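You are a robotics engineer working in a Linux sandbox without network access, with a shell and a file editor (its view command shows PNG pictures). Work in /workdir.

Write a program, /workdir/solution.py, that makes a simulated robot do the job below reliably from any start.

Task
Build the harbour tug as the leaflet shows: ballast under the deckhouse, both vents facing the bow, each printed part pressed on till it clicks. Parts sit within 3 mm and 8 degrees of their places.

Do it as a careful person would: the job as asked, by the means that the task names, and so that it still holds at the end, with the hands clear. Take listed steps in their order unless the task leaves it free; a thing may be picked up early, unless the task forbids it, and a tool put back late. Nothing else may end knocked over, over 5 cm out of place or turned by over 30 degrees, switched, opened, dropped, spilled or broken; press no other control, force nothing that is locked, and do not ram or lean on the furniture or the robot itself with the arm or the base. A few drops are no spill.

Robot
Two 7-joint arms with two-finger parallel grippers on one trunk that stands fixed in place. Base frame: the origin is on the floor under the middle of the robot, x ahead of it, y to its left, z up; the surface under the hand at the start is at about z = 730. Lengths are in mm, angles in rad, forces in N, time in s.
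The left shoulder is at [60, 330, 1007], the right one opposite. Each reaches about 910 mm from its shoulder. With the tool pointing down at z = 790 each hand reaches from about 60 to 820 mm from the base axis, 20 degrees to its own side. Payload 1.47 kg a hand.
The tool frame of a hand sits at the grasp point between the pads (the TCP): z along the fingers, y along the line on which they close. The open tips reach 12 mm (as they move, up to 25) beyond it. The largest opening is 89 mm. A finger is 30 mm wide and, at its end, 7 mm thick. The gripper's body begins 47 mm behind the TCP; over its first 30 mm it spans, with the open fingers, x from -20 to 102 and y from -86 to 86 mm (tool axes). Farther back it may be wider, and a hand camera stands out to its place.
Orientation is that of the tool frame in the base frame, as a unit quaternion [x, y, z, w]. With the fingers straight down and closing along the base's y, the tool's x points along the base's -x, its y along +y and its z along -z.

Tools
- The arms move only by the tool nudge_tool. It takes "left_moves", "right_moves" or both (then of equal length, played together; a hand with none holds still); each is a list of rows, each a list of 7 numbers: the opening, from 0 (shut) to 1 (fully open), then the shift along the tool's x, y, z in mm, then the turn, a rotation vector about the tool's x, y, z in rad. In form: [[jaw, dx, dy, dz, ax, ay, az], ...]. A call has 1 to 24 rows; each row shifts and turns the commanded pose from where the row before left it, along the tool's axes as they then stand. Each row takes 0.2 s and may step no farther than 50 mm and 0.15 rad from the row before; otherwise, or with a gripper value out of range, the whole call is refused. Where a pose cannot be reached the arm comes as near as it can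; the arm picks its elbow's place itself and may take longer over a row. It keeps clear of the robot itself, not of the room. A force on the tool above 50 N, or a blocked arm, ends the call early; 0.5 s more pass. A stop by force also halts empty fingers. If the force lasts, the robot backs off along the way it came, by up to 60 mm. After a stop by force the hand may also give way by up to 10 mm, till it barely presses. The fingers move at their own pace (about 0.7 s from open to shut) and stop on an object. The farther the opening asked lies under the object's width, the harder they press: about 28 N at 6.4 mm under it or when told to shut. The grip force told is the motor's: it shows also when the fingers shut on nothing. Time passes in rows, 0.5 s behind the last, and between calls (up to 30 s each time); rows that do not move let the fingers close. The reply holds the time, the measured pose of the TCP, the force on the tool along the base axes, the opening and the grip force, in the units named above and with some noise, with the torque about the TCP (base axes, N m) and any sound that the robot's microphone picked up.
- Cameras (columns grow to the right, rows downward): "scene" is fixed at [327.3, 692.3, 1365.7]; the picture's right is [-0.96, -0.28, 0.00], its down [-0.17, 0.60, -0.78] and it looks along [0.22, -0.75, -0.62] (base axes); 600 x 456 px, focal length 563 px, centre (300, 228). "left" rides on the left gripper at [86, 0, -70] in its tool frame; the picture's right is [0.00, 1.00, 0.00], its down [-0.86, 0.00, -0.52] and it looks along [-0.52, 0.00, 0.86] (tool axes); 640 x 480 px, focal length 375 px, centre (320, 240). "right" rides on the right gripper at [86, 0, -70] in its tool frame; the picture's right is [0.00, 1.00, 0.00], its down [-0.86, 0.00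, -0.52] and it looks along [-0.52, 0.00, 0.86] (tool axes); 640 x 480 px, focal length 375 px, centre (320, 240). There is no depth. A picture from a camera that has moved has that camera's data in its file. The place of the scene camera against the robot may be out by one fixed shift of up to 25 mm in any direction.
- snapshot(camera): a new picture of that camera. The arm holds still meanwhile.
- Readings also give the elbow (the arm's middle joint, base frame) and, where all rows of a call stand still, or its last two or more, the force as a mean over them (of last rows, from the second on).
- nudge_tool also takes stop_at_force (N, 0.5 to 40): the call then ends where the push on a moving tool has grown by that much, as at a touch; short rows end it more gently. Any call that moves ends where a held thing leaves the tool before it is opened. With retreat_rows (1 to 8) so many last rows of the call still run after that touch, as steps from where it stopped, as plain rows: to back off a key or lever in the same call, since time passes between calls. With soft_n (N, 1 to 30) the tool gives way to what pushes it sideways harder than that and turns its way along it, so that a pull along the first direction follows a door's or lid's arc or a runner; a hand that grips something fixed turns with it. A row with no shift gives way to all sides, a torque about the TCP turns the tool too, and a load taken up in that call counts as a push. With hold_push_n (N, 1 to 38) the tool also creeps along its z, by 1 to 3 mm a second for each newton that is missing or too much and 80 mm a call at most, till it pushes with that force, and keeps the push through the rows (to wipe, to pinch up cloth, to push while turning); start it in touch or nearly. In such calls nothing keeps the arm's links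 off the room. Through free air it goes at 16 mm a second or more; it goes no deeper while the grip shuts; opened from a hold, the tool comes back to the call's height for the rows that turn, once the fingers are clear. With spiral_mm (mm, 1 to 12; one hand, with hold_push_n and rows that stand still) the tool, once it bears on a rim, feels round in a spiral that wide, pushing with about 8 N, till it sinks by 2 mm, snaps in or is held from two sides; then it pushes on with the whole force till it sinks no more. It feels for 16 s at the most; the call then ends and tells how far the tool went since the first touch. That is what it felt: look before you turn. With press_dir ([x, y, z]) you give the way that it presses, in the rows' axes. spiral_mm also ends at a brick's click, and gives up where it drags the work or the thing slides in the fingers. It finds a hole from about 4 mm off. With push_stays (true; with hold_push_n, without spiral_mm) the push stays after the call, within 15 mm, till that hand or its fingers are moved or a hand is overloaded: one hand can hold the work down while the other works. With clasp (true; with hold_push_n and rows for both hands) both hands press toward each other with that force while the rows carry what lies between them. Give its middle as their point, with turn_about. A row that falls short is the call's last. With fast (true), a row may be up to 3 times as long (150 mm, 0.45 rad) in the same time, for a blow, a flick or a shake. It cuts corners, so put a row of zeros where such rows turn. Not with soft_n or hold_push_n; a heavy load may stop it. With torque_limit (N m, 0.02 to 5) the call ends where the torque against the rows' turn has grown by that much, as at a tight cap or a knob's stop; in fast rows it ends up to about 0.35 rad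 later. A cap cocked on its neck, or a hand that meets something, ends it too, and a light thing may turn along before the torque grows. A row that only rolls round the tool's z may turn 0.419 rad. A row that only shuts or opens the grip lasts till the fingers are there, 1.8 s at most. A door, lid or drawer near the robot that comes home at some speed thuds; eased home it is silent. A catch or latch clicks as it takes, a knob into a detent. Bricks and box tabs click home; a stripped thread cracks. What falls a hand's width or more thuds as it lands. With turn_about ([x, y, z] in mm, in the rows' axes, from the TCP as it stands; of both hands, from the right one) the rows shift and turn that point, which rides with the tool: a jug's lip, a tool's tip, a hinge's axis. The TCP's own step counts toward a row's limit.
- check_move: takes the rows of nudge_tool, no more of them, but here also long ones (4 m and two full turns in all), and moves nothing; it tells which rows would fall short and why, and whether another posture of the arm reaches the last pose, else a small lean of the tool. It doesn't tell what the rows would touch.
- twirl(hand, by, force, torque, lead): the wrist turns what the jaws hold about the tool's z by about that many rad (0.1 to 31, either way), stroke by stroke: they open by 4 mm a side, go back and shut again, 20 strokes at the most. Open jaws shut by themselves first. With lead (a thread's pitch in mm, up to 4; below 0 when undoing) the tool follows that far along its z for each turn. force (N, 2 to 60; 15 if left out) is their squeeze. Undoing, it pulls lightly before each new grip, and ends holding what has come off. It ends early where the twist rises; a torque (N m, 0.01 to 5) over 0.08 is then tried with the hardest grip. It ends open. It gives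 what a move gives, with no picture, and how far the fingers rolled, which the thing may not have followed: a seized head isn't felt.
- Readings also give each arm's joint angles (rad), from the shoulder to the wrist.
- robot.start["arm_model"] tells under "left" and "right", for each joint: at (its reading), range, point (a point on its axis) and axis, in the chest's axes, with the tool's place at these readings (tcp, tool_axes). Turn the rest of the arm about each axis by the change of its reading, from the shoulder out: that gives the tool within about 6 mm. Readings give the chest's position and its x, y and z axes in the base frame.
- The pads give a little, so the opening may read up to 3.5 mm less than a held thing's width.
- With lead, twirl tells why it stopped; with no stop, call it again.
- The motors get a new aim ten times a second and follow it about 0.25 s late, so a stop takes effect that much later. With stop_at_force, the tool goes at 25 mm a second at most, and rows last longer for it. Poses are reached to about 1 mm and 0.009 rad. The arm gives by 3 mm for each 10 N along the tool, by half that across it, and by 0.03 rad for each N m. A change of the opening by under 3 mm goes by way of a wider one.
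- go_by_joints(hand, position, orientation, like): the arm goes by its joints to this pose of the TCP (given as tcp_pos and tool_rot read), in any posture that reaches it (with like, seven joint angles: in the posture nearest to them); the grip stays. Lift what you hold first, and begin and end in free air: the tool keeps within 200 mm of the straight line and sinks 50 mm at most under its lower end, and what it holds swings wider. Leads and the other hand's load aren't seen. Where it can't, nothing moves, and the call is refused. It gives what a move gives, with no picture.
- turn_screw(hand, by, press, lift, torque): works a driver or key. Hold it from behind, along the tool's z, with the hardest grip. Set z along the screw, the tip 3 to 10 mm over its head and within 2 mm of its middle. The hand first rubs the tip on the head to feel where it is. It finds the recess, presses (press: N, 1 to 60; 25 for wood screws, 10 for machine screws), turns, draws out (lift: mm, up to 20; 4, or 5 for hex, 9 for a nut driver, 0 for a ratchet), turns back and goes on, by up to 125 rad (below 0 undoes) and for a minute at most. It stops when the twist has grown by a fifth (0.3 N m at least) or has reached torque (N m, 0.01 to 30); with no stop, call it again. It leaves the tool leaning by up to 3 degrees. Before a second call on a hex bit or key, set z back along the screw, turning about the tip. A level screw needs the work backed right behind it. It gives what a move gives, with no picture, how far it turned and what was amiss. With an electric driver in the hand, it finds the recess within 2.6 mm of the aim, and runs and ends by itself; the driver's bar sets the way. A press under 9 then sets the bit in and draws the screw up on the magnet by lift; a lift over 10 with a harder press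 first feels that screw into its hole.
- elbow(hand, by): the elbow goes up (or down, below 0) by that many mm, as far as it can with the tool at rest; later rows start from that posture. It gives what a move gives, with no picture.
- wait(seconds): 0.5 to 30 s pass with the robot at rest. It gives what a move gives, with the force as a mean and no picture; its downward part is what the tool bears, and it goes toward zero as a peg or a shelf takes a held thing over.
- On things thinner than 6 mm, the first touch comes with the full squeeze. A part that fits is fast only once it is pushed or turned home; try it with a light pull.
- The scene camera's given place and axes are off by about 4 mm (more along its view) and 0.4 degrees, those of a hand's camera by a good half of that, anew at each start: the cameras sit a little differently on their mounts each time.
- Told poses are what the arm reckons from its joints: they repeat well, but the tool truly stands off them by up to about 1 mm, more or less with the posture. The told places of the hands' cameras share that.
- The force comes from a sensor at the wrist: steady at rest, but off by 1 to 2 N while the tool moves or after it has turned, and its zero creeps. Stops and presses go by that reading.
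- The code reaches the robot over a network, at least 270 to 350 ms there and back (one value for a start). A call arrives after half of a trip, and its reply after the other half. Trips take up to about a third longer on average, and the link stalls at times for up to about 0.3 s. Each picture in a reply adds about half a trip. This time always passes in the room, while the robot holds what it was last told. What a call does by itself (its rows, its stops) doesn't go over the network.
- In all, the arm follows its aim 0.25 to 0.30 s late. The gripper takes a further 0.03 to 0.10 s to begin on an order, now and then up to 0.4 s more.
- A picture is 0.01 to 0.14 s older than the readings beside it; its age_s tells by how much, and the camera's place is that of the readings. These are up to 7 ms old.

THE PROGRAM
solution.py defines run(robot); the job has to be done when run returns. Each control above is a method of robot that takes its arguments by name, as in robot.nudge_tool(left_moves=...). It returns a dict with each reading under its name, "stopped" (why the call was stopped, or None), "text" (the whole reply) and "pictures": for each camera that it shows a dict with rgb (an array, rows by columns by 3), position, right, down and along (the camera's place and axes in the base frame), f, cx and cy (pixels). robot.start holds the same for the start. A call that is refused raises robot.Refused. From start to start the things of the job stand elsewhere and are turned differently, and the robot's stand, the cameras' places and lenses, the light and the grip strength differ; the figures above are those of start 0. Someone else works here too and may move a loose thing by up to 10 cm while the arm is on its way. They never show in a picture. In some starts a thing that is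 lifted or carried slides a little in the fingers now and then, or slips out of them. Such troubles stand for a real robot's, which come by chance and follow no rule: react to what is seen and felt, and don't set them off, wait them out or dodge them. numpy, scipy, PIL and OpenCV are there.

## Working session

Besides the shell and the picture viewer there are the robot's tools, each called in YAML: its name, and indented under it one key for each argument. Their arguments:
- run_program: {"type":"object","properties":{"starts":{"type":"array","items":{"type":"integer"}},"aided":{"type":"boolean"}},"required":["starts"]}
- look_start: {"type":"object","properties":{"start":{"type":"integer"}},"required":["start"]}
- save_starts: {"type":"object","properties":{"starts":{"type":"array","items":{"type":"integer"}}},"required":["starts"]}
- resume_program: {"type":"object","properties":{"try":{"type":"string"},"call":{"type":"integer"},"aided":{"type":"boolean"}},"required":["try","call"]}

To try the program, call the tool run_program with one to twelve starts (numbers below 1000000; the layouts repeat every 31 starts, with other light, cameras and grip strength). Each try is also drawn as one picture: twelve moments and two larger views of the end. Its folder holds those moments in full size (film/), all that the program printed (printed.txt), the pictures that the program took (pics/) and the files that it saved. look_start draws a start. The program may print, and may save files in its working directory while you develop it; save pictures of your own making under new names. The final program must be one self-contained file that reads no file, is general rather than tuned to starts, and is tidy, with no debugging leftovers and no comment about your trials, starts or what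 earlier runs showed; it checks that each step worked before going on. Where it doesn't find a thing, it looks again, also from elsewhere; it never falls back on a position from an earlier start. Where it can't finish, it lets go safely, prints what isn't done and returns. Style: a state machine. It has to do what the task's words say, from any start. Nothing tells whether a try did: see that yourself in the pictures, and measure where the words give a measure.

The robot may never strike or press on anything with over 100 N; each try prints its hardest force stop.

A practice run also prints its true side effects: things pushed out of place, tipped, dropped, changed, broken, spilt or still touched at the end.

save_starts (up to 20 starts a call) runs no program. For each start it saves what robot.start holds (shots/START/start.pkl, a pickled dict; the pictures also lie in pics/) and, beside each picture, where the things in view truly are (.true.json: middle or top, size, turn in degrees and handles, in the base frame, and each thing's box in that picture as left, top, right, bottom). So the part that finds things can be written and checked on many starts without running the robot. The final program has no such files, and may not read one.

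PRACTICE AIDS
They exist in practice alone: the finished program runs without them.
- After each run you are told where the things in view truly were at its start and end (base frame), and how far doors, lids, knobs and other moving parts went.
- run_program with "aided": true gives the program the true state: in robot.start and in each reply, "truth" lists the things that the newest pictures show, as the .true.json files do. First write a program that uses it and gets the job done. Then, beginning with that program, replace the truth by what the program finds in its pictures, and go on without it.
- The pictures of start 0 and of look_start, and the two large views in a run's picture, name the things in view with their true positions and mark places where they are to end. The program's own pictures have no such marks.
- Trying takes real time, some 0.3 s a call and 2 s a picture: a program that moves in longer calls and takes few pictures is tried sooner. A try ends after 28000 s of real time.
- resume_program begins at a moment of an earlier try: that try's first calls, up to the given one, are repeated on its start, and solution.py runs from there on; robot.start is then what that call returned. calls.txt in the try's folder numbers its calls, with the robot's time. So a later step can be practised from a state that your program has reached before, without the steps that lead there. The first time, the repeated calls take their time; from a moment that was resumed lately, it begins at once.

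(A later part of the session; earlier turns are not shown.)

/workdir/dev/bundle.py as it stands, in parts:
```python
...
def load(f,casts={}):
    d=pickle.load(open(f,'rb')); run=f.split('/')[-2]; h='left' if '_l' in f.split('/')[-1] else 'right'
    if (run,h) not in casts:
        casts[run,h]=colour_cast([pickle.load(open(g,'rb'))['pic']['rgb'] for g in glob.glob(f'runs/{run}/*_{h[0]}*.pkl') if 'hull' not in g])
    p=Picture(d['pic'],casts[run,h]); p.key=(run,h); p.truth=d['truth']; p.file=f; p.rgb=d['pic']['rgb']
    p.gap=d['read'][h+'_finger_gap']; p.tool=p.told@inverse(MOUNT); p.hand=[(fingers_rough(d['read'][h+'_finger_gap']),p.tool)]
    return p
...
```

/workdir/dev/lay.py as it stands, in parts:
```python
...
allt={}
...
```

```bash
cd /workdir && cat dev/params.py dev/bundle.py dev/mk.sh dev/x2.py
```

```text
import sys; sys.path.insert(0,'/workdir/dev')
PAINTS={'white':(1.0,1.0,0.95),'peg':(0.72,0.75,0.8),'grey':(0.45,0.46,0.48),'black':(0.2,0.2,0.22),'yellow':(0.8,0.6,0.12),'orange':(0.95,0.42,0.17),
 'red':(0.65,0.2,0.18),'green':(0.2,0.42,0.3),'sage':(0.45,0.56,0.5),'blue':(0.17,0.26,0.45),'rope':(0.8,0.7,0.5),'deck':(0.62,0.52,0.38),'wood':(0.5,0.35,0.2),'glass':(0.25,0.28,0.3),'hand':(0.15,0.15,0.15)}
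PAINT_NAMES=list(PAINTS)
exec(open('/workdir/src/a_geometry.py').read())
def mirror(f): return [f(1),f(-1)]
B={};P0={}
def reg(**p):
    def d(f): B[f.__name__]=f; P0[f.__name__]=p; return f
    return d
STX=[-146,-140,-130,-118,-100,60,80,100,120,135]
@reg(deck=42,pt=47,ft=49,c=1.,rx=-126.5,rw=8,rl=20,bx=-95.5,bw=7,bl=24,wx=-61.5,ww=14,wl=26,ax=102.5,aw=10,al=16,fx=20.5,fl=84,fw=39.6,il=51,iw=25,sl=324,sw=120,sh=16,sx=0.3,
  x0=-150,x1=150,th=3,h0=49,h1=49,h2=50,h3=51.5,h4=53,h5=55,**{f'b{i}':v for i,v in enumerate([15,27,37,43.5,47,47,44,36,25,14])})
def hull(p):
    d=p['deck']
    s=[block('wood',(p['sl'],p['sw']),(0,p['sh']),(p['sx'],0))]
    half=[(x,p[f'b{i}'],p[h]) for i,(x,h) in enumerate(zip(STX,['h0']*5+['h1','h2','h3','h4','h5']))]
    ring=np.array([(p['x0'],0,p['h0'])]+half+[(p['x1'],0,p['h5'])]+[(x,-y,z) for x,y,z in half[::-1]])
    t=unit(np.roll(ring,-1,0)[:,:2]-ring[:,:2]); n=np.c_[t[:,1],-t[:,0]]; m=n+np.roll(n,1,0); m=m/np.sum(m*n,1)[:,None]
    inner=ring[:,:2]+p['th']*m
    lay=lambda xy,z:np.c_[xy,np.full(len(xy),z)]
    s+=[Solid('black',[lay(ring[:,:2],16),lay(ring[:,:2],d-.1)],False),Solid('deck',[lay(inner,d-.1),lay(inner,d)],False)]
    for i in range(len(ring)):
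        s.append(Solid('black',[[(*ring[k,:2],d-5),(*ring[k,:2],ring[k,2]),(*inner[k],ring[k,2]),(*inner[k],d-5)] for k in (i,(i+1)%len(ring))]))
    for k in 'rbwa': s.append(block('peg',(p[k+'w'],p[k+'l']),(d,p['pt']),(p[k+'x'],0),p['c']))
    s+=mirror(lambda m:block('peg',(p['fl'],(p['fw']-p['iw'])/2),(d,p['ft']),(p['fx'],m*(p['fw']+p['iw'])/4),p['c']))
    s+=mirror(lambda m:block('peg',((p['fl']-p['il'])/2,p['iw']),(d,p['ft']),(p['fx']+m*(p['fl']+p['il'])/4,0),p['c']))
    return s
@reg(l=110,w=52,h=26,pt=34,c=1.,fx=-41,fy=14,fr=4,vx=-9,vy=16,vw=5.6,wx=32,ww=24,wl=28,ins=1,wt=32)
def deckhouse(p):
    h=p['h'];t=p['pt'];c=p['c']
    s=[block('white',(p['l'],p['w']),(0,h-.1)),block('sage',(p['l']-2*p['ins'],p['w']-2*p['ins']),(h-.1,h))]
    s+=mirror(lambda m:turned('peg',[(h,p['fr']),(t-c,p['fr']),(t,p['fr']-c)],2,(p['fx'],m*p['fy'],0)))
    s+=mirror(lambda m:block('peg',(p['vw'],p['vw']),(h,t),(p['vx'],m*p['vy']),c))
    s.append(block('peg',(p['ww'],p['wl']),(h,p['wt']),(p['wx'],0),c))
    return s
@reg(l=50,w=24,h=18,c=1)
def block_(p): return [block('yellow',(p['l'],p['w']),(0,p['h']),chamfer=p['c'])]
@reg(w=24,l=38,h=9,z=19,R=10,yo=15,yi=12,r=6.8)
def winch(p):
    return [block('green',(p['w'],p['l']),(0,p['h'])),turned('rope',[(-p['yi'],p['r']),(p['yi'],p['r'])],1,(0,0,p['z']))]+mirror(lambda m:turned('green',[(m*p['yi'],p['R']),(m*p['yo'],p['R'])],1,(0,0,p['z'])))
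@reg(w=18,l=26,h=9,z=16,R=7,yo=10,yi=7,r=4.3)
def windlass(p):
    return [block('blue',(p['w'],p['l']),(0,p['h'])),turned('grey',[(-p['yi'],p['r']),(p['yi'],p['r'])],1,(0,0,p['z']))]+mirror(lambda m:turned('blue',[(m*p['yi'],p['R']),(m*p['yo'],p['R'])],1,(0,0,p['z'])))
@reg(w=14,l=34,h=9,y=10,r=4,R=5.2,zc=23.5,t=25.5,bz=17,bw=4,bl=32)
def bollard(p):
    return [block('black',(p['w'],p['l']),(0,p['h'])),block('black',(p['bw'],p['bl']),(p['bz']-2,p['bz']+2))]+mirror(lambda m:turned('black',[(p['h'],p['r']),(p['zc'],p['r'])],2,(0,m*p['y'],0)))+mirror(lambda m:turned('black',[(p['zc'],p['R']),(p['t'],p['R'])],2,(0,m*p['y'],0)))
@reg(w=15,l=30,h=8,z=15.5,R=8,y0=16,y1=19,r1=4.5,by=9,bw=2.2)
def raft(p):
    R=p['R']
    return [block('grey',(p['w'],p['l']),(0,p['h'])),turned('orange',[(-p['y1'],p['r1']),(-p['y0'],R),(p['y0'],R),(p['y1'],p['r1'])],1,(0,0,p['z']))]+mirror(lambda m:turned('white',[(m*p['by']-p['bw']/2,R+.2),(m*p['by']+p['bw']/2,R+.2)],1,(0,0,p['z'])))
@reg(r=8.3,R=8.5,z0=24,z1=28,z2=32,h=40)
def funnel(p):
    r=p['r']
    return [turned('yellow',[(0,r),(p['z2'],r)]),turned('red',[(p['z0'],r+.1),(p['z1'],r+.1)]),turned('black',[(p['z2'],p['R']),(p['h'],p['R'])])]
@reg(w=13,h=10,r=4.5,z=22,x0=-4.5,r0=4.8,x1=6,r1=6,rm=4.8,x2=1,r2=5.7)
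def vent(p):
    return [block('orange',(p['w'],p['w']),(0,p['h'])),turned('orange',[(p['h'],p['r']),(p['z'],p['r'])]),turned('orange',[(p['x0'],p['r0']),(p['x1'],p['r1'])],0,(0,0,p['z'])),turned('black',[(p['x1'],p['rm']),(p['x1']+.1,p['rm'])],0,(0,0,p['z']))]
@reg(w=36,l=40,h=24,pw=22,pl=26,pt=29,c=1.,z0=11,z1=20,ww=8,wx=11,wl=9,wy=12)
def wheelhouse(p):
    s=[block('white',(p['w'],p['l']),(0,p['h'])),block('peg',(p['pw'],p['pl']),(p['h'],p['pt']),chamfer=p['c'])]
    for k in (-1,0,1):
        s+=[block('glass',(p['ww'],p['l']+.2),(p['z0'],p['z1']),(k*p['wx'],0)),block('glass',(p['w']+.2,p['wl']),(p['z0'],p['z1']),(0,k*p['wy']))]
    return s
@reg(w=42,l=46,h=9,r=3,pt=18,c=1,px=0)
def roof(p):
    return [block('red',(p['w'],p['l']),(0,p['h'])),turned('peg',[(p['h'],p['r']),(p['pt']-p['c'],p['r']),(p['pt'],p['r']-p['c'])],2,(p['px'],0,0))]
@reg(R=7.4,h=16,h2=19,r=2,t=54,z=28,dz=9,lr=3.8,lh=6,lt=2.8)
def mast(p):
    return [turned('white',[(0,p['R']),(p['h'],p['R']),(p['h2'],p['r'])]),turned('white',[(p['h2'],p['r']),(p['t'],p['r'])])]+[turned('yellow',[(p['z']+k*p['dz'],p['lr']),(p['z']+k*p['dz']+p['lh'],p['lt'])]) for k in range(3)]
B['block']=B.pop('block_');P0['block']=P0.pop('block_')

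def prism(y0,y1,hw,z0,z1,r):
    ring=[(hw,z0),(hw,z1-r),(hw-.3*r,z1-.3*r),(hw-r,z1),(r-hw,z1),(.3*r-hw,z1-.3*r),(-hw,z1-r),(-hw,z0)]
    return Solid('hand',[[(x,y,z) for x,z in ring] for y in (y0,y1)])
F0=dict(p0=0.1,p1=1.5,p2=6.8,p3=13.8,pw=15.,qw=16.,bw=8.,pz=.8,qz=0.8,bz=9.5,r=2.3,br=3.)
def fingers(gap,p):
    tip=np.sqrt(55**2-(gap/2-8.94)**2)-30.04; s=[]; g=gap/2
    for m in (1,-1):
        s+=[prism(m*(g+p['p0']),m*(g+p['p1']),p['pw'],tip-38,tip-p['pz'],p['r']),prism(m*(g+p['p1']),m*(g+p['p2']),p['qw'],tip-36,tip-p['qz'],p['r']),
            prism(m*(g+p['p1']),m*(g+p['p3']),p['bw'],tip-46,tip-p['bz'],p['br']),block('hand',(33,18),(tip-80,tip-38),(0,m*(g+10.5)),traced=False),
            block('hand',(30,30),(tip-80,tip-45),(0,m*(g+25)),traced=False)]
    return s
from params import *
import params,pickle,glob,json
exec(open('/workdir/src/c_edges.py').read())
MOUNT=pose((85.7,0,-70.5),np.array([[0,1,0],[-0.8557,0,-0.5174],[-0.5174,0,0.8557]]).T); MOUNT[:3,:3]=Rotation.from_matrix(MOUNT[:3,:3]).as_matrix()
def fingers_rough(gap):
    tip=np.sqrt(55**2-(gap/2-8.94)**2)-30.04
    s=[]
    for m in(1,-1):
        s+=[block('hand',(32,8),(tip-45,tip+1),(0,m*(gap/2+3)),traced=False),block('hand',(32,40),(tip-80,tip-36),(0,m*(gap/2+20)),traced=False),block('hand',(22,14),(tip-45,tip-9),(0,m*(gap/2+7)),traced=False)]
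    return Shape(s)
def load(f,casts={}):
    d=pickle.load(open(f,'rb')); run=f.split('/')[-2]; h='left' if '_l' in f.split('/')[-1] else 'right'
    if (run,h) not in casts:
        casts[run,h]=colour_cast([pickle.load(open(g,'rb'))['pic']['rgb'] for g in glob.glob(f'runs/{run}/*_{h[0]}*.pkl') if 'hull' not in g])
    p=Picture(d['pic'],casts[run,h]); p.key=(run,h); p.truth=d['truth']; p.file=f; p.rgb=d['pic']['rgb']
    p.gap=d['read'][h+'_finger_gap']; p.tool=p.told@inverse(MOUNT); p.hand=[(fingers_rough(d['read'][h+'_finger_gap']),p.tool)]
    return p
def draw(p,tr,T,half=None,size=420,meas=None):
    pts=apply(T,tr.points); px,ac=tr.locate(pts,tr.tangents@T[:3,:3].T)
    lo,hi=px.min(0),px.max(0); c=(lo+hi)/2; half=half or max(hi-lo)/2+8; s=size/2/half
    M=np.array([[s,0,size/2-s*c[0]],[0,s,size/2-s*c[1]]])
    im=cv2.warpAffine(np.clip(p.image,0,1.1)**.7*235,M,(size,size),flags=cv2.INTER_CUBIC).clip(0,255).astype(np.uint8)[:,:,::-1].copy()
    _,_,miss,w=tr.measure(T,2)
    for q,m,ww in zip(px@M[:,:2].T+M[:,2],miss,w):
        cv2.circle(im,tuple((q*8).astype(int)),8,(0,255,0) if abs(m)<.6 and ww>.08 else ((0,0,255) if ww>.08 else (255,255,0)),-1,cv2.LINE_AA,3)
    return im[::-1,::-1]
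def bundle(objs,P,E,sched,fix=(),verbose=True,E0=None,es=2.,extra=()):
    """objs: list of dict(name,T,pics). P: shape params. E: mount errors by key"""
    pics=[p for o in objs for p in o['pics']]
    for search,freeshape in sched:
        idx={};n=0;prior=[];x0=[]
        def add(k,sig,cur=None):
            nonlocal n
            idx[k]=slice(n,n+len(sig)); n+=len(sig); prior.extend(sig); x0.extend(cur if cur is not None else [0]*len(sig))
        for k in E: D=E[k] if E0 is None else inverse(E0[k])@E[k]; add(k,[es]*3+[.002*es]*3,np.r_[D[:3,3],turn_of(D)])
        for i,o in enumerate(objs): add(i,[5,5,.7,1e-4,1e-4,.1 if o['name'] not in('funnel','mast') else 1e-5],[0,0,o['T'][2,3]-730,0,0,0])
        for p in pics:
            if not hasattr(p,'own'): p.own=np.eye(4)
            add(id(p),[.15,.15,.15,.0004,.0004,.0004],np.r_[p.own[:3,3],turn_of(p.own)])
        names=sorted({o['name'] for o in objs})
        for nm in names: add(nm,[(1.5 if freeshape and (nm,k) not in fix else 1e-3) for k in P[nm]])
        add('F',[.7 if freeshape else 1e-3]*len(P['F']))
        H=np.diag(1/np.array(prior)**2); g=-H@np.array(x0); stat={}
        for i,o in enumerate(objs):
            nm=o['name']; sh=Shape(B[nm](P[nm])); T=o['T']
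            dC=[(np.vstack([s.corners for s in B[nm]({**P[nm],k:P[nm][k]+.01})])-sh.corners)/.01 for k in P[nm]]
            o['tr']=[]
            for p in o['pics']:
                p.camera=p.told@E[p.key]@p.own
                tr=Trace(p,sh,T,p.hand); o['tr'].append(tr)
                X,j,r,w=tr.measure(T,search)
                if len(r)<5: continue
                w=w/(1+(r/(0.3*search))**2)**2
                Rc=p.camera[:3,:3]; Jc=-np.c_[j@Rc,np.cross(X-p.eye,j)@Rc]
                jl=j@T[:3,:3]
                Js=np.array([np.sum(jl*(d[tr.edges[:,0]]*(1-tr.along[:,None])+d[tr.edges[:,1]]*tr.along[:,None]),1) for d in dC]).T
                J=np.c_[Jc,Jc,j,np.cross(X-T[:3,3],j),Js]
                ii=np.r_[idx[p.key],idx[id(p)],idx[i],idx[nm]]
                W=w/0.7**2
                H[np.ix_(ii,ii)]+=J.T@(J*W[:,None]); g[ii]+=J.T@(W*r)
                stat.setdefault(nm,[]).append((np.sum(w*r*r),w.sum(),tr.trust.sum()))
        for k in E:
            for p in [p for p in pics if p.key==k][::3][:3]+[p for p in extra if p.key==k]:
                sh=Shape(fingers(p.gap,P['F'])); dC=[(np.vstack([s.corners for s in fingers(p.gap,{**P['F'],a:P['F'][a]+.01})])-sh.corners)/.01 for a in P['F']]
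                p.camera=MOUNT@E[k]; tr=Trace(p,sh,np.eye(4)); tr.trust=tr.trust*tr.signed
                X,j,r,w=tr.measure(np.eye(4),search); w=w/(1+(r/(0.3*search))**2)**2
                Rc=p.camera[:3,:3]; J=np.c_[-j@Rc,-np.cross(X-p.eye,j)@Rc,np.array([np.sum(j*(d[tr.edges[:,0]]*(1-tr.along[:,None])+d[tr.edges[:,1]]*tr.along[:,None]),1) for d in dC]).T]
                ii=np.r_[idx[k],idx['F']]; W=w/.7**2; H[np.ix_(ii,ii)]+=J.T@(J*W[:,None]); g[ii]+=J.T@(W*r); stat.setdefault('F',[]).append((np.sum(w*r*r),w.sum(),tr.trust.sum()))
                p.camera=p.told@E[k]@getattr(p,'own',np.eye(4))
        d=np.linalg.solve(H,g)
        for k in E: E[k]=E[k]@pose(d[idx[k]][:3],d[idx[k]][3:])
        for p in pics: p.own=p.own@pose(d[idx[id(p)]][:3],d[idx[id(p)]][3:])
        for i,o in enumerate(objs): v=d[idx[i]]; o['T']=pose(o['T'][:3,3]+v[:3],pose(turn=v[3:])[:3,:3]@o['T'][:3,:3])
        for nm in names+['F']:
            for k,v in zip(P[nm],d[idx[nm]]): P[nm][k]+=v
    if verbose:
        for nm,s in stat.items():
            s=np.sum(s,0); print(nm,'rms %.2f fit %.2f'%(np.sqrt(s[0]/s[1]),s[1]/s[2]),' '.join(f'{k}={v:.1f}' for k,v in P[nm].items()))
        for k in E: print(k,E[k][:3,3].round(2),turn_of(E[k]).round(4))
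def calib(pics,F):
    sh=Shape(fingers(pics[0].gap,F)); E=np.eye(4); keep=[p.camera for p in pics]
    for p in pics: p.camera=MOUNT
    trs=[Trace(p,sh,np.eye(4)) for p in pics]
    for t in trs: t.trust=t.trust*t.signed
    g=np.array(list(itertools.product(np.arange(-4,4.1,.5),np.arange(-4,4.1,.5),np.arange(-7,7.1,1))))@MOUNT[:3,:3].T
    G=np.tile(np.eye(4),(len(g),1,1)); G[:,:3,3]=g; T=G[np.argmax(sum(t.support(G,2) for t in trs))]
    for search in (4,3,2,2,1.5):
        E=inverse(MOUNT)@inverse(T)@MOUNT
        H=np.diag(1/np.array([2,2,3,.002,.002,.002])**2); b=-H@np.r_[E[:3,3],turn_of(E)]
        for p in pics:
            p.camera=MOUNT@E; tr=Trace(p,sh,np.eye(4)); tr.trust=tr.trust*tr.signed
            X,j,r,w=tr.measure(np.eye(4),search); w=w/(1+(r/(0.3*search))**2)**2/.7**2; Rc=p.camera[:3,:3]; J=np.c_[-j@Rc,-np.cross(X-p.eye,j)@Rc]
            H+=J.T@(J*w[:,None]); b+=J.T@(w*r)
        d=np.linalg.solve(H,b); E=E@pose(d[:3],d[3:]); T=MOUNT@inverse(E)@inverse(MOUNT)
    for p,c in zip(pics,keep): p.camera=c
    return E
def objects(runs):
    objs=[]
    for run in runs:
        for nm in B:
            fs=sorted(glob.glob(f'runs/{run}*/{nm}_[lr]*.pkl'))
            if not fs: continue
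            pics=[]
            for f in fs:
                p=load(f)
                if all(distance(p.told,q.told)>5 for q in pics): pics.append(p)
            t=min([t for t in pics[0].truth if t['name'].split()[-1]==nm],key=lambda t:np.linalg.norm(np.array(t['centre'])-pics[0].tool[:3,3]))
            objs.append(dict(name=nm,T=pose([*t['centre'][:2],730],[0,0,np.radians(t['yaw'])]),pics=pics,true=t))
    return objs
#!/bin/bash
# mk.sh parts... > solution.py
cd /workdir; cat "$@" > solution.py
import pickle
def down(yaw,at,tilt=0.): return pose(at,pose(turn=(0,0,yaw))[:3,:3]@np.diag([-1.,1,-1])@pose(turn=(0,tilt,0))[:3,:3])
def run(robot):
    K={h:Kinematics(robot.start,h) for h in('left','right')}
    last=[robot.start]
    def go(h,G):
        q,ok=K[h].solve([G])
        if not ok[0]: print('no ik',h,G[:3,3].round()); return
        try: r=robot.go_by_joints(hand=h,position=G[:3,3].tolist(),orientation=Rotation.from_matrix(G[:3,:3]).as_quat().tolist(),like=q[0].tolist())
        except robot.Refused as e: print('refused',h,G[:3,3].round(),q.round(2),last[0][h+'_joint angles']); return
        last[0]=r; return r
    def snap(h,name):
        r=robot.snapshot(camera=h)
        pickle.dump(dict(pic=r['pictures'][h],truth=r.get('truth'),read={k:v for k,v in last[0].items() if k!='pictures'}),open(f'{name}.pkl','wb'))
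    def view(cam,yaw,tilt): G=down(yaw,(0,0,0),tilt); return shifted(G,np.array(cam)-G[:3,:3]@[85.7,0,-70.5])
    hull=robot.start['truth'][0]; c=np.array(hull['centre'])
    park=lambda m:down(np.pi+m*1.0,(230,m*600,1020))
    go('right',park(-1))
    for h,m,ys in (('left',1,(420,140)),('right',-1,(-340,-100))):
        for k,(x,y) in enumerate(((520,ys[0]),(740,ys[0]),(740,ys[1]),(520,ys[1]))):
            if go(h,view((x,y,1130),np.pi,0.5)): snap(h,f'survey_{h[0]}{k}')
        if np.hypot(c[0]-60,c[1]-m*330)<640:
            az=np.arctan2(c[1]-m*330,c[0]-60)
            for k,(dy,z,tilt) in enumerate(((-2.4,880,0),(-1.2,850,0),(0,900,0.4),(0,850,0),(1.2,880,0),(2.4,850,0))):
                if go(h,down(np.pi+az+dy,(c[0],c[1],z),tilt)): snap(h,f'hull_{h[0]}{k}')
        go(h,park(m))
```

```bash
cd /workdir && cat dev/b2.py; python3 -c "
import pickle
d=pickle.load(open('dev/fit.pkl','rb'))
print(type(d))
for x in (d if isinstance(d,(list,tuple)) else d.items()): print(x)
" | head -80; ls runs/*; ls start0/pics
```

```text
from bundle import *
objs=objects(['005','006','008_start6','008_start11','008_start25']); P={k:dict(v) for k,v in P0.items()}; P['F']=dict(F0)
pics=[p for o in objs for p in o['pics']]
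E={k:calib([p for p in pics if p.key==k][:3],F0) for k in sorted({p.key for p in pics})}
for k in E: print(k,E[k][:3,3].round(2),turn_of(E[k]).round(4))
extra=[]
for k in (2,3):
    d=pickle.load(open(f'runs/006_start0/own{k}.pkl','rb')); p=Picture(d['pic'],colour_cast([d['pic']['rgb']])); p.gap=d['read']['left_finger_gap']; p.key=('006_start0','left'); extra.append(p)
fix={(n,'c') for n in P}
bundle(objs,P,E,[(4,0),(4,0),(4,1),(4,1),(3,1),(3,1),(3,1),(2,1),(2,1),(2,1),(1.5,1),(1.5,1),(1.5,1)],fix,extra=extra)
for o in objs: print(o['name'],o['pics'][-1].key[1],(o['T'][:3,3]-[*o['true']['centre'][:2],730]).round(2),np.std([p.own[:3,3] for p in o['pics']],0).round(2),end=' | ')
print()
for k in E: e=inverse(E[k])@calib([p for p in pics if p.key==k][:3],P['F']); print(k,e[:3,3].round(2),turn_of(e).round(4))
pickle.dump((P,E),open('dev/fit.pkl','wb'))
o=[o for o in objs if o['name']=='hull'][2]
cv2.imwrite('dev/m.png',np.hstack([draw(o['pics'][k],o['tr'][k],o['T'],size=950)[100:850] for k in (1,2)]))
<class 'tuple'>
{'hull': {'deck': np.float64(42.537716404675464), 'pt': np.float64(47.45602997370849), 'ft': np.float64(49.50115915340109), 'c': np.float64(0.9977867597694984), 'rx': np.float64(-124.8694839534734), 'rw': np.float64(8.07342568096203), 'rl': np.float64(20.01746897867735), 'bx': np.float64(-93.99763391069891), 'bw': np.float64(7.028044501045081), 'bl': np.float64(24.046098414250338), 'wx': np.float64(-60.10524464629502), 'ww': np.float64(14.026939492940672), 'wl': np.float64(26.055501926186288), 'ax': np.float64(103.28971567311231), 'aw': np.float64(10.036628270137928), 'al': np.float64(16.037887158464653), 'fx': np.float64(21.566900069432315), 'fl': np.float64(83.8330631327324), 'fw': np.float64(39.17051442270289), 'il': np.float64(50.81271108522625), 'iw': np.float64(25.06276098947182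), 'sl': np.float64(322.25680834735067), 'sw': np.float64(118.83673213306915), 'sh': np.float64(17.611599086720606), 'sx': np.float64(1.6197048272741768), 'x0': np.float64(-148.55627508401543), 'x1': np.float64(151.68829175624882), 'th': np.float64(3.6075482236005363), 'h0': np.float64(48.008960963176726), 'h1': np.float64(47.65251459667999), 'h2': np.float64(48.55267033839286), 'h3': np.float64(50.092904893628194), 'h4': np.float64(51.66128809816688), 'h5': np.float64(54.25660671433678), 'b0': np.float64(18.881161872312525), 'b1': np.float64(29.666340885472902), 'b2': np.float64(38.0191788678235), 'b3': np.float64(43.60430813515482), 'b4': np.float64(46.279976636599194), 'b5': np.float64(46.367789742697916), 'b6': np.float64(43.735261205252954), 'b7': np.float64(36.56299329709925), 'b8': np.float64(25.161643119239145), 'b9': np.float64(15.382801926542504)}, 'deckhouse': {'l': np.float64(109.79501099955368), 'w': np.float64(51.88717995167669), 'h': np.float64(25.619709761121122), 'pt': np.float64(33.509365514910805), 'c': np.float64(1.0003190072619628), 'fx': np.float64(-40.9349263605185), 'fy': np.float64(13.98305964806706), 'fr': np.float64(3.9622540893510316), 'vx': np.float64(-9.005181225038775), 'vy': np.float64(15.965960872241885), 'vw': np.float64(5.685551404431402), 'wx': np.float64(31.95484536224854), 'ww': np.float64(23.968464443448273), 'wl': np.float64(27.95725138474613), 'ins': np.float64(1.070076787316291), 'wt': np.float64(31.65623222597444)}, 'winch': {'w': np.float64(23.533838926404766), 'l': np.float64(37.38596856504887), 'h': np.float64(9.211974717464095), 'z': np.float64(18.588289711966265), 'R': np.float64(9.856456162486268), 'yo': np.float64(14.998707400754917), 'yi': np.float64(11.95553061893372), 'r': np.float64(6.819849472335374)}, 'windlass': {'w':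 np.float64(17.67549589399339), 'l': np.float64(25.612481445955336), 'h': np.float64(8.976087525144504), 'z': np.float64(15.474718946922275), 'R': np.float64(6.906058866210541), 'yo': np.float64(10.006910584541966), 'yi': np.float64(6.906506239466806), 'r': np.float64(4.347088753707619)}, 'bollard': {'w': np.float64(13.651215437727524), 'l': np.float64(33.417868112355485), 'h': np.float64(9.142732359178973), 'y': np.float64(9.972336147306262), 'r': np.float64(3.885490314015893), 'R': np.float64(5.1014150969413565), 'zc': np.float64(23.3733213483496), 't': np.float64(25.290954561920806), 'bz': np.float64(16.962022793108513), 'bw': np.float64(4.536802724201471), 'bl': np.float64(31.579079588462708)}, 'raft': {'w': np.float64(15.177064345256559), 'l': np.float64(29.343389407263043), 'h': np.float64(9.272903972524938), 'z': np.float64(15.766181093821753), 'R': np.float64(7.876518910391797), 'y0': np.float64(16.407108548360767), 'y1': np.float64(18.96705160595088), 'r1': np.float64(4.780421393793136), 'by': np.float64(8.976961632938885), 'bw': np.float64(2.305767681117463)}, 'funnel': {'r': np.float64(8.355303280566089), 'R': np.float64(8.61245144640096), 'z0': np.float64(22.66789493656764), 'z1': np.float64(26.716990077628488), 'z2': np.float64(30.80295333594466), 'h': np.float64(38.897445409220076)}, 'vent': {'w': np.float64(12.414140512409187), 'h': np.float64(11.544150707673909), 'r': np.float64(4.4294576520652065), 'z': np.float64(21.630486166609362), 'x0': np.float64(-3.9993236789505224), 'r0': np.float64(5.152505378150845), 'x1': np.float64(6.455269202761075), 'r1': np.float64(6.513004609121386), 'rm': np.float64(5.190737040897377), 'x2': np.float64(1.0), 'r2': np.float64(5.7)}, 'wheelhouse': {'w': np.float64(35.654407147968115), 'l': np.float64(39.7201682307008), 'h':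 np.float64(23.08891550158843), 'pw': np.float64(21.739683358402583), 'pl': np.float64(25.8390884993726), 'pt': np.float64(28.390172990348017), 'c': np.float64(1.0003923650171782), 'z0': np.float64(10.811982563447009), 'z1': np.float64(19.915515906671285), 'ww': np.float64(7.988447665022534), 'wx': np.float64(10.987098121361761), 'wl': np.float64(8.99491807810085), 'wy': np.float64(11.976821107997647)}, 'roof': {'w': np.float64(41.27570230886099), 'l': np.float64(45.181297605587815), 'h': np.float64(8.518047620551354), 'r': np.float64(2.9862408291904763), 'pt': np.float64(17.101885580344483), 'c': np.float64(0.9999680014837999), 'px': np.float64(-0.018652481477438237)}, 'mast': {'R': np.float64(7.465537386316567), 'h': np.float64(15.85558672464367), 'h2': np.float64(17.384157144050626), 'r': np.float64(1.7676222443574818), 't': np.float64(53.75494365057443), 'z': np.float64(29.00583924521986), 'dz': np.float64(8.940744392063454), 'lr': np.float64(3.9208397788264095), 'lh': np.float64(5.148925835746538), 'lt': np.float64(2.7160849287582636)}, 'block': {'l': np.float64(49.78243609024599), 'w': np.float64(23.870058137008144), 'h': np.float64(16.989334450998903), 'c': np.float64(0.9984943116057274)}, 'F': {'p0': np.float64(-0.019888674145973617), 'p1': np.float64(1.5218134349807224), 'p2': np.float64(6.844145094654492), 'p3': np.float64(13.80698118537367), 'pw': np.float64(14.587863148671639), 'qw': np.float64(15.932881938273407), 'bw': np.float64(7.87453517638633), 'pz': np.float64(1.2513678694568378), 'qz': np.float64(0.8267525498088595), 'bz': np.float64(9.759971455233401), 'r': np.float64(2.54415441245408), 'br': np.float64(2.829385058675324)}}
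{('005_start22', 'left'): array([[ 9.99997880e-01, -1.69060721e-03, -1.17577967e-03,
        -9.15809688e-01],
       [ 1.69153140e-03,  9.99998261e-01,  7.85473926e-04,
         1.71026716e+00],
       [ 1.17444970e-03, -7.87461129e-04,  9.99999000e-01,
         7.01566669e-02],
       [ 0.00000000e+00,  0.00000000e+00,  0.00000000e+00,
         1.00000000e+00]]), ('005_start22', 'right'): array([[ 9.99999190e-01,  6.52375028e-04, -1.09326740e-03,
        -9.48638346e-01],
       [-6.52239747e-04,  9.99999780e-01,  1.24092050e-04,
         1.97092419e+00],
       [ 1.09334811e-03, -1.23378877e-04,  9.99999395e-01,
         1.94819548e+00],
       [ 0.00000000e+00,  0.00000000e+00,  0.00000000e+00,
         1.00000000e+00]]), ('006_start0', 'left'): array([[ 9.99995163e-01,  3.08557174e-03,  3.91247229e-04,
        -1.33342743e+00],
       [-3.08606952e-03,  9.99994421e-01,  1.27813658e-03,
        -8.58335244e-01],
       [-3.87301264e-04, -1.27933781e-03,  9.99999107e-01,
         2.55719506e+00],
       [ 0.00000000e+00,  0.00000000e+00,  0.00000000e+00,
         1.00000000e+00]]), ('006_start0', 'right'): array([[ 9.99999934e-01,  3.10852855e-04, -1.90239869e-04,
        -2.60380013e+00],
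       [-3.10953363e-04,  9.99999812e-01, -5.28523690e-04,
         7.45473055e-01],
       [ 1.90075540e-04,  5.28582811e-04,  9.99999842e-01,
        -1.47909544e+00],
       [ 0.00000000e+00,  0.00000000e+00,  0.00000000e+00,
         1.00000000e+00]]), ('008_start11', 'left'): array([[ 9.99999088e-01, -1.26789627e-03, -4.64314260e-04,
        -2.61222953e+00],
       [ 1.26700093e-03,  9.99997347e-01, -1.92354442e-03,
        -5.24739332e-01],
       [ 4.66751884e-04,  1.92295438e-03,  9.99998042e-01,
        -1.46770108e+00],
       [ 0.00000000e+00,  0.00000000e+00,  0.00000000e+00,
         1.00000000e+00]]), ('008_start11', 'right'): array([[ 9.99993008e-01, -1.91598461e-03,  3.21146070e-03,
        -2.71484747e-01],
       [ 1.92011358e-03,  9.99997333e-01, -1.28311039e-03,
         2.19954019e-01],
       [-3.20899371e-03,  1.28926779e-03,  9.99994020e-01,
         3.08280750e+00],
       [ 0.00000000e+00,  0.00000000e+00,  0.00000000e+00,
         1.00000000e+00]]), ('008_start25', 'left'): array([[ 9.99991845e-01, -4.03694228e-03, -1.15485997e-04,
         9.27647809e-01],
       [ 4.03671048e-03,  9.99989968e-01, -1.94154392e-03,
        -9.34989583e-02],
       [ 1.23322739e-04,  1.94106190e-03,  9.99998109e-01,
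         1.12730483e+00],
       [ 0.00000000e+00,  0.00000000e+00,  0.00000000e+00,
         1.00000000e+00]]), ('008_start25', 'right'): array([[ 9.99998703e-01,  1.51979394e-03,  5.32911104e-04,
         1.38668814e+00],
       [-1.51832097e-03,  9.99995056e-01, -2.75359608e-03,
        -5.08816969e-01],
       [-5.37093368e-04,  2.75278338e-03,  9.99996067e-01,
        -5.82389820e-02],
       [ 0.00000000e+00,  0.00000000e+00,  0.00000000e+00,
         1.00000000e+00]]), ('008_start6', 'left'): array([[ 9.99988531e-01,  2.55214311e-03, -4.05272060e-03,
         3.17600468e+00],
       [-2.56331753e-03,  9.99992921e-01, -2.75446568e-03,
        -5.21122590e-01],
       [ 4.04566212e-03,  2.76482250e-03,  9.99987994e-01,
         2.89794851e+00],
       [ 0.00000000e+00,  0.00000000e+00,  0.00000000e+00,
         1.00000000e+00]]), ('008_start6', 'right'): array([[ 9.99996279e-01,  2.13210926e-03, -1.70197230e-03,
         7.24314516e-01],
       [-2.13042281e-03,  9.99997239e-01,  9.92079531e-04,
         1.92285236e+00],
       [ 1.70408282e-03, -9.88449918e-04,  9.99998060e-01,
        -3.90897598e+00],
       [ 0.00000000e+00,  0.00000000e+00,  0.00000000e+00,
         1.00000000e+00]])}
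runs/002_start1:
pics

runs/004_start0:
calls.txt
film
film.png
leaf0.pkl
leaf0.png
leaf1.pkl
leaf1.png
leaf2.pkl
leaf2.png
leaf3.pkl
leaf3.png
leaf4.pkl
leaf4.png
leaf5.pkl
leaf5.png
leaf6.pkl
leaf6.png
leaf7.pkl
leaf7.png
leaf8.pkl
leaf8.png
leaf_all.pkl
leaf_all.png
pics
printed.txt
solution.py

runs/005_start22:
block_l0.pkl
block_l0.png
block_l1.pkl
block_l1.png
block_l2.pkl
block_l2.png
block_l3.pkl
block_l3.png
block_l4.pkl
block_l4.png
block_l5.pkl
block_l5.png
block_l6.pkl
block_l6.png
calls.txt
deckhouse_l0.pkl
deckhouse_l0.png
deckhouse_l1.pkl
deckhouse_l1.png
deckhouse_l2.pkl
deckhouse_l2.png
deckhouse_l3.pkl
deckhouse_l3.png
deckhouse_l4.pkl
deckhouse_l4.png
deckhouse_l5.pkl
deckhouse_l5.png
deckhouse_l6.pkl
deckhouse_l6.png
film
film.png
funnel_r0.pkl
funnel_r0.png
funnel_r1.pkl
funnel_r1.png
funnel_r2.pkl
funnel_r2.png
funnel_r3.pkl
funnel_r3.png
funnel_r4.pkl
funnel_r4.png
funnel_r5.pkl
funnel_r5.png
funnel_r6.pkl
funnel_r6.png
hull_l0.pkl
hull_l0.png
hull_l1.pkl
hull_l1.png
hull_l2.pkl
hull_l2.png
hull_l3.pkl
hull_l3.png
hull_l4.pkl
hull_l4.png
hull_l5.pkl
hull_l5.png
hull_l6.pkl
hull_l6.png
hull_lc0.pkl
hull_lc0.png
hull_lc1.pkl
hull_lc1.png
hull_lc2.pkl
hull_lc2.png
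hull_r0.pkl
hull_r0.png
hull_r1.pkl
hull_r1.png
hull_r2.pkl
hull_r2.png
hull_r3.pkl
hull_r3.png
hull_r4.pkl
hull_r4.png
hull_r5.pkl
hull_r5.png
hull_r6.pkl
hull_r6.png
hull_rc0.pkl
hull_rc0.png
hull_rc1.pkl
hull_rc1.png
hull_rc2.pkl
hull_rc2.png
mast_r0.pkl
mast_r0.png
mast_r1.pkl
mast_r1.png
mast_r2.pkl
mast_r2.png
mast_r3.pkl
mast_r3.png
mast_r4.pkl
mast_r4.png
mast_r5.pkl
mast_r5.png
mast_r6.pkl
mast_r6.png
pics
printed.txt
raft_l0.pkl
raft_l0.png
raft_l1.pkl
raft_l1.png
raft_l2.pkl
raft_l2.png
raft_l3.pkl
raft_l3.png
raft_l4.pkl
raft_l4.png
raft_l5.pkl
raft_l5.png
raft_l6.pkl
raft_l6.png
solution.py
vent_l0.pkl
vent_l0.png
vent_l1.pkl
vent_l1.png
vent_l2.pkl
vent_l2.png
vent_l3.pkl
vent_l3.png
vent_l4.pkl
vent_l4.png
vent_l5.pkl
vent_l5.png
vent_l6.pkl
vent_l6.png
wheelhouse_r0.pkl
wheelhouse_r0.png
wheelhouse_r1.pkl
wheelhouse_r1.png
wheelhouse_r2.pkl
wheelhouse_r2.png
wheelhouse_r3.pkl
wheelhouse_r3.png
wheelhouse_r4.pkl
wheelhouse_r4.png
wheelhouse_r5.pkl
wheelhouse_r5.png
wheelhouse_r6.pkl
wheelhouse_r6.png
winch_l0.pkl
winch_l0.png
winch_l1.pkl
winch_l1.png
winch_l2.pkl
winch_l2.png
winch_l3.pkl
winch_l3.png
winch_l4.pkl
winch_l4.png
winch_l5.pkl
winch_l5.png
winch_l6.pkl
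winch_l6.png
windlass_r0.pkl
windlass_r0.png
windlass_r1.pkl
windlass_r1.png
windlass_r2.pkl
windlass_r2.png
windlass_r3.pkl
windlass_r3.png
windlass_r4.pkl
windlass_r4.png
windlass_r5.pkl
windlass_r5.png
windlass_r6.pkl
windlass_r6.png

runs/006_start0:
bollard_l0.pkl
bollard_l0.png
bollard_l1.pkl
bollard_l1.png
bollard_l2.pkl
bollard_l2.png
bollard_l3.pkl
bollard_l3.png
bollard_l4.pkl
bollard_l4.png
bollard_l5.pkl
bollard_l5.png
bollard_l6.pkl
bollard_l6.png
calls.txt
film
film.png
hand0.pkl
hand0.png
hand1.pkl
hand1.png
hand2.pkl
hand2.png
hand3.pkl
hand3.png
hand4.pkl
hand4.png
own0.pkl
own0.png
own1.pkl
own1.png
own2.pkl
own2.png
own3.pkl
own3.png
own4.pkl
own4.png
pics
printed.txt
roof_r0.pkl
roof_r0.png
roof_r1.pkl
roof_r1.png
roof_r2.pkl
roof_r2.png
roof_r3.pkl
roof_r3.png
roof_r4.pkl
roof_r4.png
roof_r5.pkl
roof_r5.png
roof_r6.pkl
roof_r6.png
solution.py

runs/007_start0:
calls.txt
film
film.png
pics
printed.txt
solution.py

runs/008_start11:
calls.txt
film
film.png
hull_l0.pkl
hull_l1.pkl
hull_l2.pkl
hull_l3.pkl
hull_l4.pkl
hull_l5.pkl
hull_r0.pkl
hull_r1.pkl
hull_r2.pkl
hull_r3.pkl
hull_r4.pkl
hull_r5.pkl
pics
printed.txt
solution.py
survey_l0.pkl
survey_l1.pkl
survey_l2.pkl
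survey_l3.pkl
survey_r0.pkl
survey_r1.pkl
survey_r2.pkl
survey_r3.pkl

runs/008_start25:
calls.txt
film
film.png
hull_l0.pkl
hull_l1.pkl
hull_l2.pkl
hull_l3.pkl
hull_l4.pkl
hull_l5.pkl
hull_r0.pkl
hull_r1.pkl
hull_r2.pkl
hull_r3.pkl
hull_r4.pkl
hull_r5.pkl
pics
printed.txt
solution.py
survey_l0.pkl
survey_l1.pkl
survey_l2.pkl
survey_l3.pkl
survey_r0.pkl
survey_r1.pkl
survey_r2.pkl
survey_r3.pkl

runs/008_start6:
calls.txt
film
film.png
hull_l0.pkl
hull_l1.pkl
hull_l2.pkl
hull_l3.pkl
hull_l4.pkl
hull_l5.pkl
hull_r0.pkl
hull_r1.pkl
hull_r2.pkl
hull_r3.pkl
hull_r4.pkl
hull_r5.pkl
pics
printed.txt
solution.py
survey_l0.pkl
survey_l1.pkl
survey_l2.pkl
survey_l3.pkl
survey_r0.pkl
survey_r1.pkl
survey_r2.pkl
survey_r3.pkl
000_left.json
000_left.png
000_right.json
000_right.png
000_scene.json
000_scene.png
```

View /workdir/start0/pics/000_scene.png

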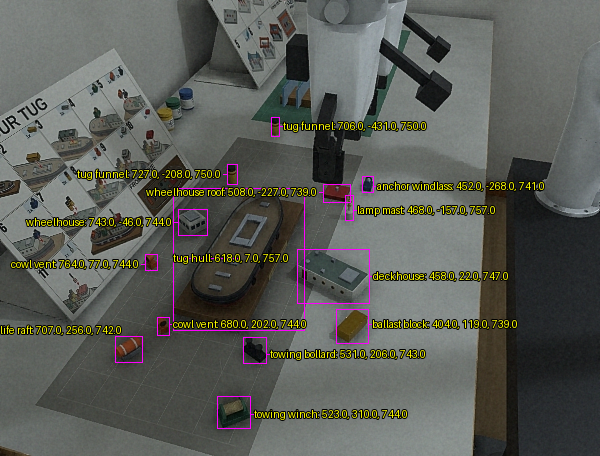

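View /workdir/runs/004_start0/leaf_all.png

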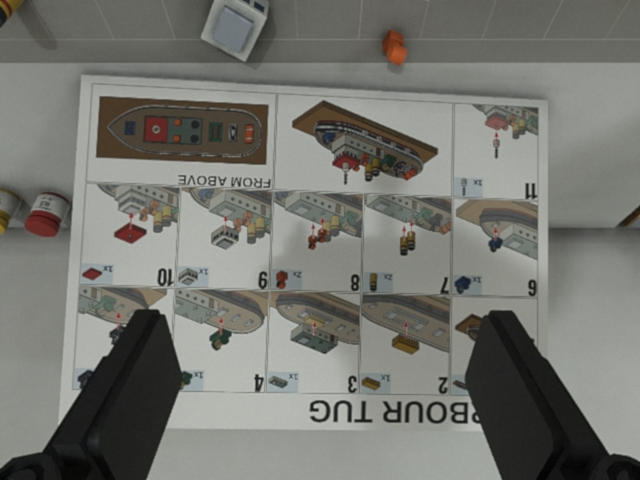

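```bash
cd /workdir && python3 -c "
import pickle,cv2,numpy as np
ims=[pickle.load(open(f'runs/008_start25/survey_{h}{k}.pkl','rb'))['pic']['rgb'][:,:,::-1] for h in 'lr' for k in range(4)]
m=np.vstack([np.hstack(ims[i:i+4]) for i in (0,4)])
cv2.imwrite('dev/m.png',cv2.resize(m,None,fx=.75,fy=.75,interpolation=cv2.INTER_AREA))
"; cat shots/0/pics/000_scene.true.json | head -c 2500
```

```text
{"time_s": 0.0, "things": [{"name": "tug hull", "centre": [618.0, 7.0, 757.0], "size": [324.0, 120.0, 55.0], "yaw": -91.0, "tilt": 0, "foot_top_z": [730.0, 785.0], "box": [173, 188, 304, 330]}, {"name": "ballast block", "centre": [404.0, 119.0, 739.0], "size": [50.0, 24.0, 18.0], "yaw": -113.0, "tilt": 0, "foot_top_z": [730.0, 748.0], "box": [336, 309, 368, 343]}, {"name": "deckhouse", "centre": [458.0, 22.0, 747.0], "size": [110.0, 52.0, 34.0], "yaw": 160.0, "tilt": 0, "foot_top_z": [730.0, 764.0], "box": [297, 249, 369, 303]}, {"name": "towing winch", "centre": [523.0, 310.0, 744.0], "size": [24.0, 38.0, 29.0], "yaw": -49.0, "tilt": 0, "foot_top_z": [730.0, 759.0], "box": [217, 396, 250, 428]}, {"name": "towing bollard", "centre": [531.0, 206.0, 743.0], "size": [14.0, 34.0, 26.0], "yaw": -114.0, "tilt": 0, "foot_top_z": [730.0, 755.0], "box": [243, 337, 266, 363]}, {"name": "life raft", "centre": [707.0, 256.0, 742.0], "size": [16.0, 38.0, 24.0], "yaw": 150.0, "tilt": 0, "foot_top_z": [730.0, 753.0], "box": [115, 336, 142, 362]}, {"name": "anchor windlass", "centre": [452.0, -268.0, 741.0], "size": [18.0, 26.0, 23.0], "yaw": 0.0, "tilt": 0, "foot_top_z": [730.0, 753.0], "box": [362, 176, 373, 192]}, {"name": "tug funnel", "centre": [727.0, -208.0, 750.0], "size": [17.0, 17.0, 40.0], "yaw": -152.0, "tilt": 0, "foot_top_z": [730.0, 770.0], "box": [227, 164, 237, 184]}, {"name": "tug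 funnel", "centre": [706.0, -431.0, 750.0], "size": [17.0, 17.0, 40.0], "yaw": 106.0, "tilt": 0, "foot_top_z": [730.0, 770.0], "box": [271, 117, 279, 136]}, {"name": "cowl vent", "centre": [680.0, 202.0, 744.0], "size": [13.0, 13.0, 28.0], "yaw": 139.0, "tilt": 0, "foot_top_z": [730.0, 758.0], "box": [157, 317, 169, 335]}, {"name": "cowl vent", "centre": [764.0, 77.0, 744.0], "size": [13.0, 13.0, 28.0], "yaw": 67.0, "tilt": 0, "foot_top_z": [730.0, 758.0], "box": [145, 254, 157, 270]}, {"name": "wheelhouse", "centre": [743.0, -46.0, 744.0], "size": [36.0, 40.0, 29.0], "yaw": 58.0, "tilt": 0, "foot_top_z": [730.0, 759.0], "box": [178, 209, 207, 235]}, {"name": "wheelhouse roof", "centre": [508.0, -227.0, 739.0], "size": [42.0, 46.0, 18.0], "yaw": -92.0, "tilt": 0, "foot_top_z": [730.0, 748.0], "box": [323, 184, 350, 202]}, {"name": "lamp mast", "centre": [468.0, -157.0, 757.0], "size": [15.0, 15.0, 54.0], "yaw": -13.0, "tilt": 0, "foot_top_z": [730.0, 784.0], "box": [345, 195, 353, 220]}]}
```

View /workdir/dev/m.png

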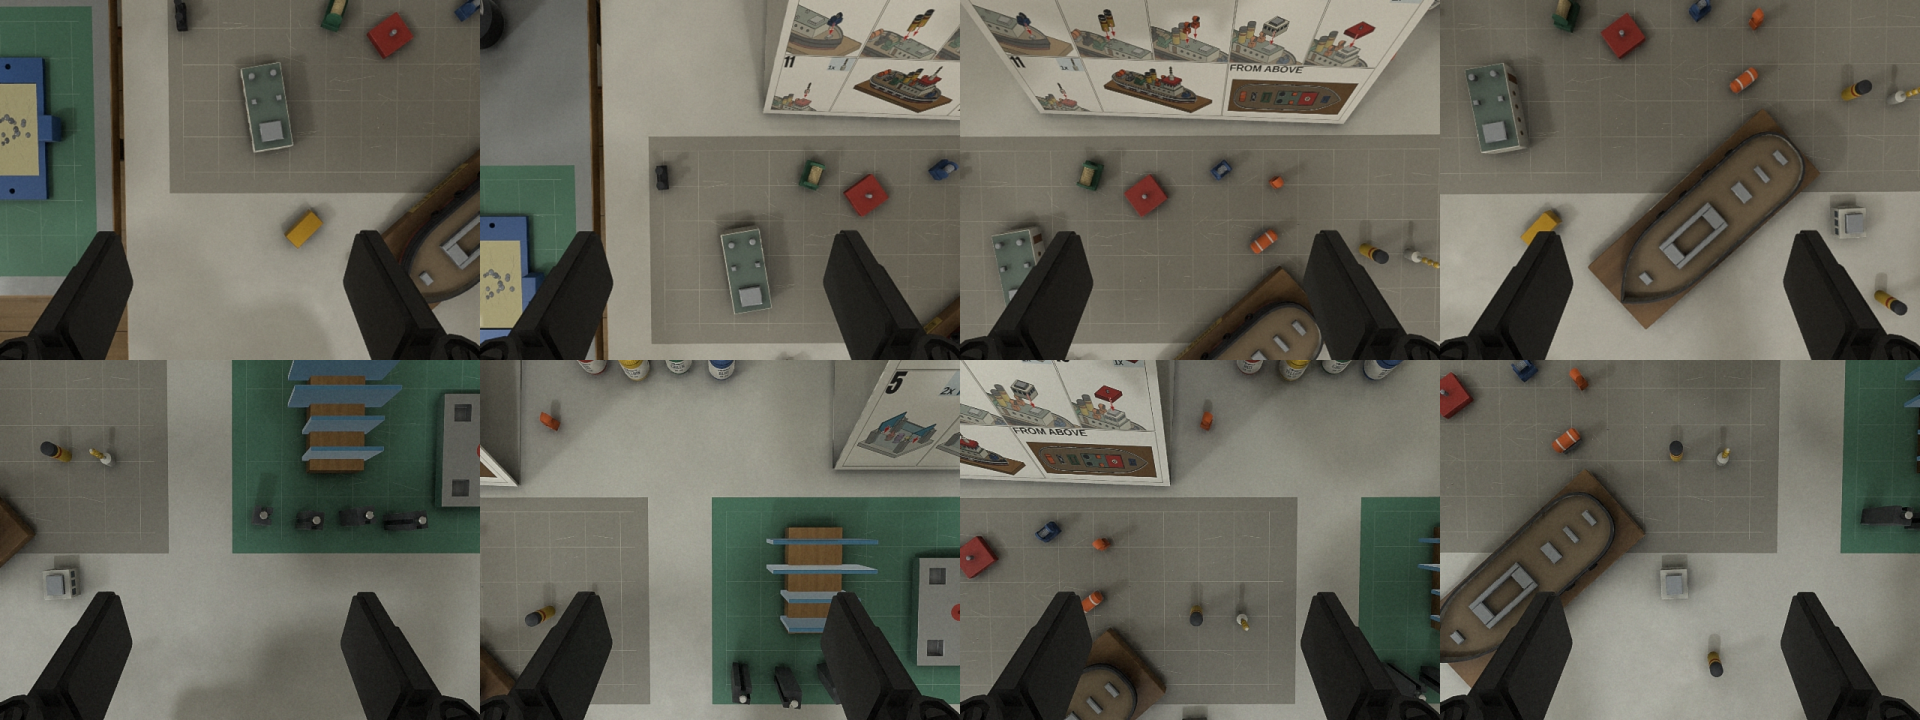

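```bash
cd /workdir && cat dev/lay.py; python3 - <<'E'
import pickle,numpy as np
A=pickle.load(open('dev/allt.pkl','rb'))
print(type(A))
own=['tug hull','ballast block','deckhouse','towing winch','towing bollard','life raft','anchor windlass','tug funnel','cowl vent','wheelhouse','wheelhouse roof','lamp mast']
for s,ts in (A.items() if isinstance(A,dict) else enumerate(A)):
    ts=list(ts.values()) if isinstance(ts,dict) else ts
    far=[(t['name'].split()[-1],int(t['centre'][0]),int(t['centre'][1])) for t in ts if t['name'] in own and t['centre'][0]>765]
    oth=[(t['name'][-7:],[int(v) for v in t['centre']],[int(v) for v in t['size']],t['yaw']) for t in ts if 'leaflet' in t['name']]
    print(s,far,oth)
print(sorted({t['name'] for ts in (A.values() if isinstance(A,dict) else A) for t in (ts.values() if isinstance(ts,dict) else ts)}))
E
```

```text
import json,glob,pickle,numpy as np,cv2
allt={}
for s in range(31):
    th={}
    for c in ('scene','left','right'):
        for t in json.load(open(f'shots/{s}/pics/000_{c}.true.json'))['things']:
            th[(t['name'],tuple(t['centre']))]=t
    allt[s]=list(th.values())
    st=pickle.load(open(f'shots/{s}/start.pkl','rb'))
    print(s,len(th),st['left_tcp_pos'],st['right_tcp_pos'],st['chest position'],st['chest axes'][0], st['pictures']['left']['f'],st['pictures']['scene']['f'],st['pictures']['scene']['position'])
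    print('   ',' '.join(f"{t['name'].split()[-1][:6]}({t['centre'][0]:.0f},{t['centre'][1]:.0f},{t['yaw']:.0f}{',T%d'%t['tilt'] if t['tilt'] else ''})" for t in th.values()), th[list(th)[0]]['foot_top_z'])
pickle.dump(allt,open('dev/allt.pkl','wb'))
from collections import defaultdict
d=defaultdict(set)
for s in allt:
    for t in allt[s]: d[t['name']].add(tuple(t['size']))
print(dict(d))
ims=[cv2.imread(f'shots/{s}/pics/000_scene.png') for s in range(31)]
for k in range(3):
    sub=ims[k*12:(k+1)*12]
    sub+= [np.zeros_like(ims[0])]*(12-len(sub))
    cv2.imwrite(f'dev/scenes{k}.png',np.vstack([np.hstack(sub[i*3:i*3+3]) for i in range(4)]))
<class 'dict'>
0 [] []
1 [('funnel', 801, -59)] []
2 [('block', 847, 340), ('funnel', 799, -166), ('wheelhouse', 843, -218)] []
3 [('raft', 779, -156), ('vent', 775, -97), ('mast', 784, -51)] []
4 [] []
5 [('deckhouse', 850, 450), ('winch', 797, 138), ('mast', 791, -126)] []
6 [('bollard', 768, 351)] []
7 [('deckhouse', 766, 394), ('raft', 777, 221)] []
8 [] []
9 [('funnel', 847, -297), ('funnel', 790, -353)] []
10 [('raft', 772, 54), ('windlass', 774, -110)] []
11 [('windlass', 770, -192), ('roof', 882, -169)] []
12 [] []
13 [('funnel', 768, -40), ('vent', 772, 84)] []
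14 [] []
15 [] []
16 [('deckhouse', 807, 390), ('windlass', 771, 112)] []
17 [('raft', 782, -82)] []
18 [('deckhouse', 858, 342)] []
19 [('windlass', 790, 68), ('vent', 767, -82)] []
20 [('raft', 862, 263)] []
21 [('funnel', 786, -18), ('mast', 774, 132)] []
22 [] []
23 [] []
24 [('block', 788, 225), ('funnel', 839, -299)] []
25 [('vent', 886, -111)] []
26 [] []
27 [('block', 816, 454), ('vent', 773, -175), ('vent', 790, -72)] []
28 [('wheelhouse', 841, -234)] []
29 [('vent', 791, 231)] []
30 [('raft', 825, -46), ('funnel', 777, -328), ('wheelhouse', 808, -391)] []
['anchor windlass', 'ballast block', 'clouded film', 'corner post', 'cowl vent', 'deckhouse', 'lamp mast', 'life raft', 'towing bollard', 'towing winch', 'tug funnel', 'tug hull', 'wheelhouse', 'wheelhouse roof']
```

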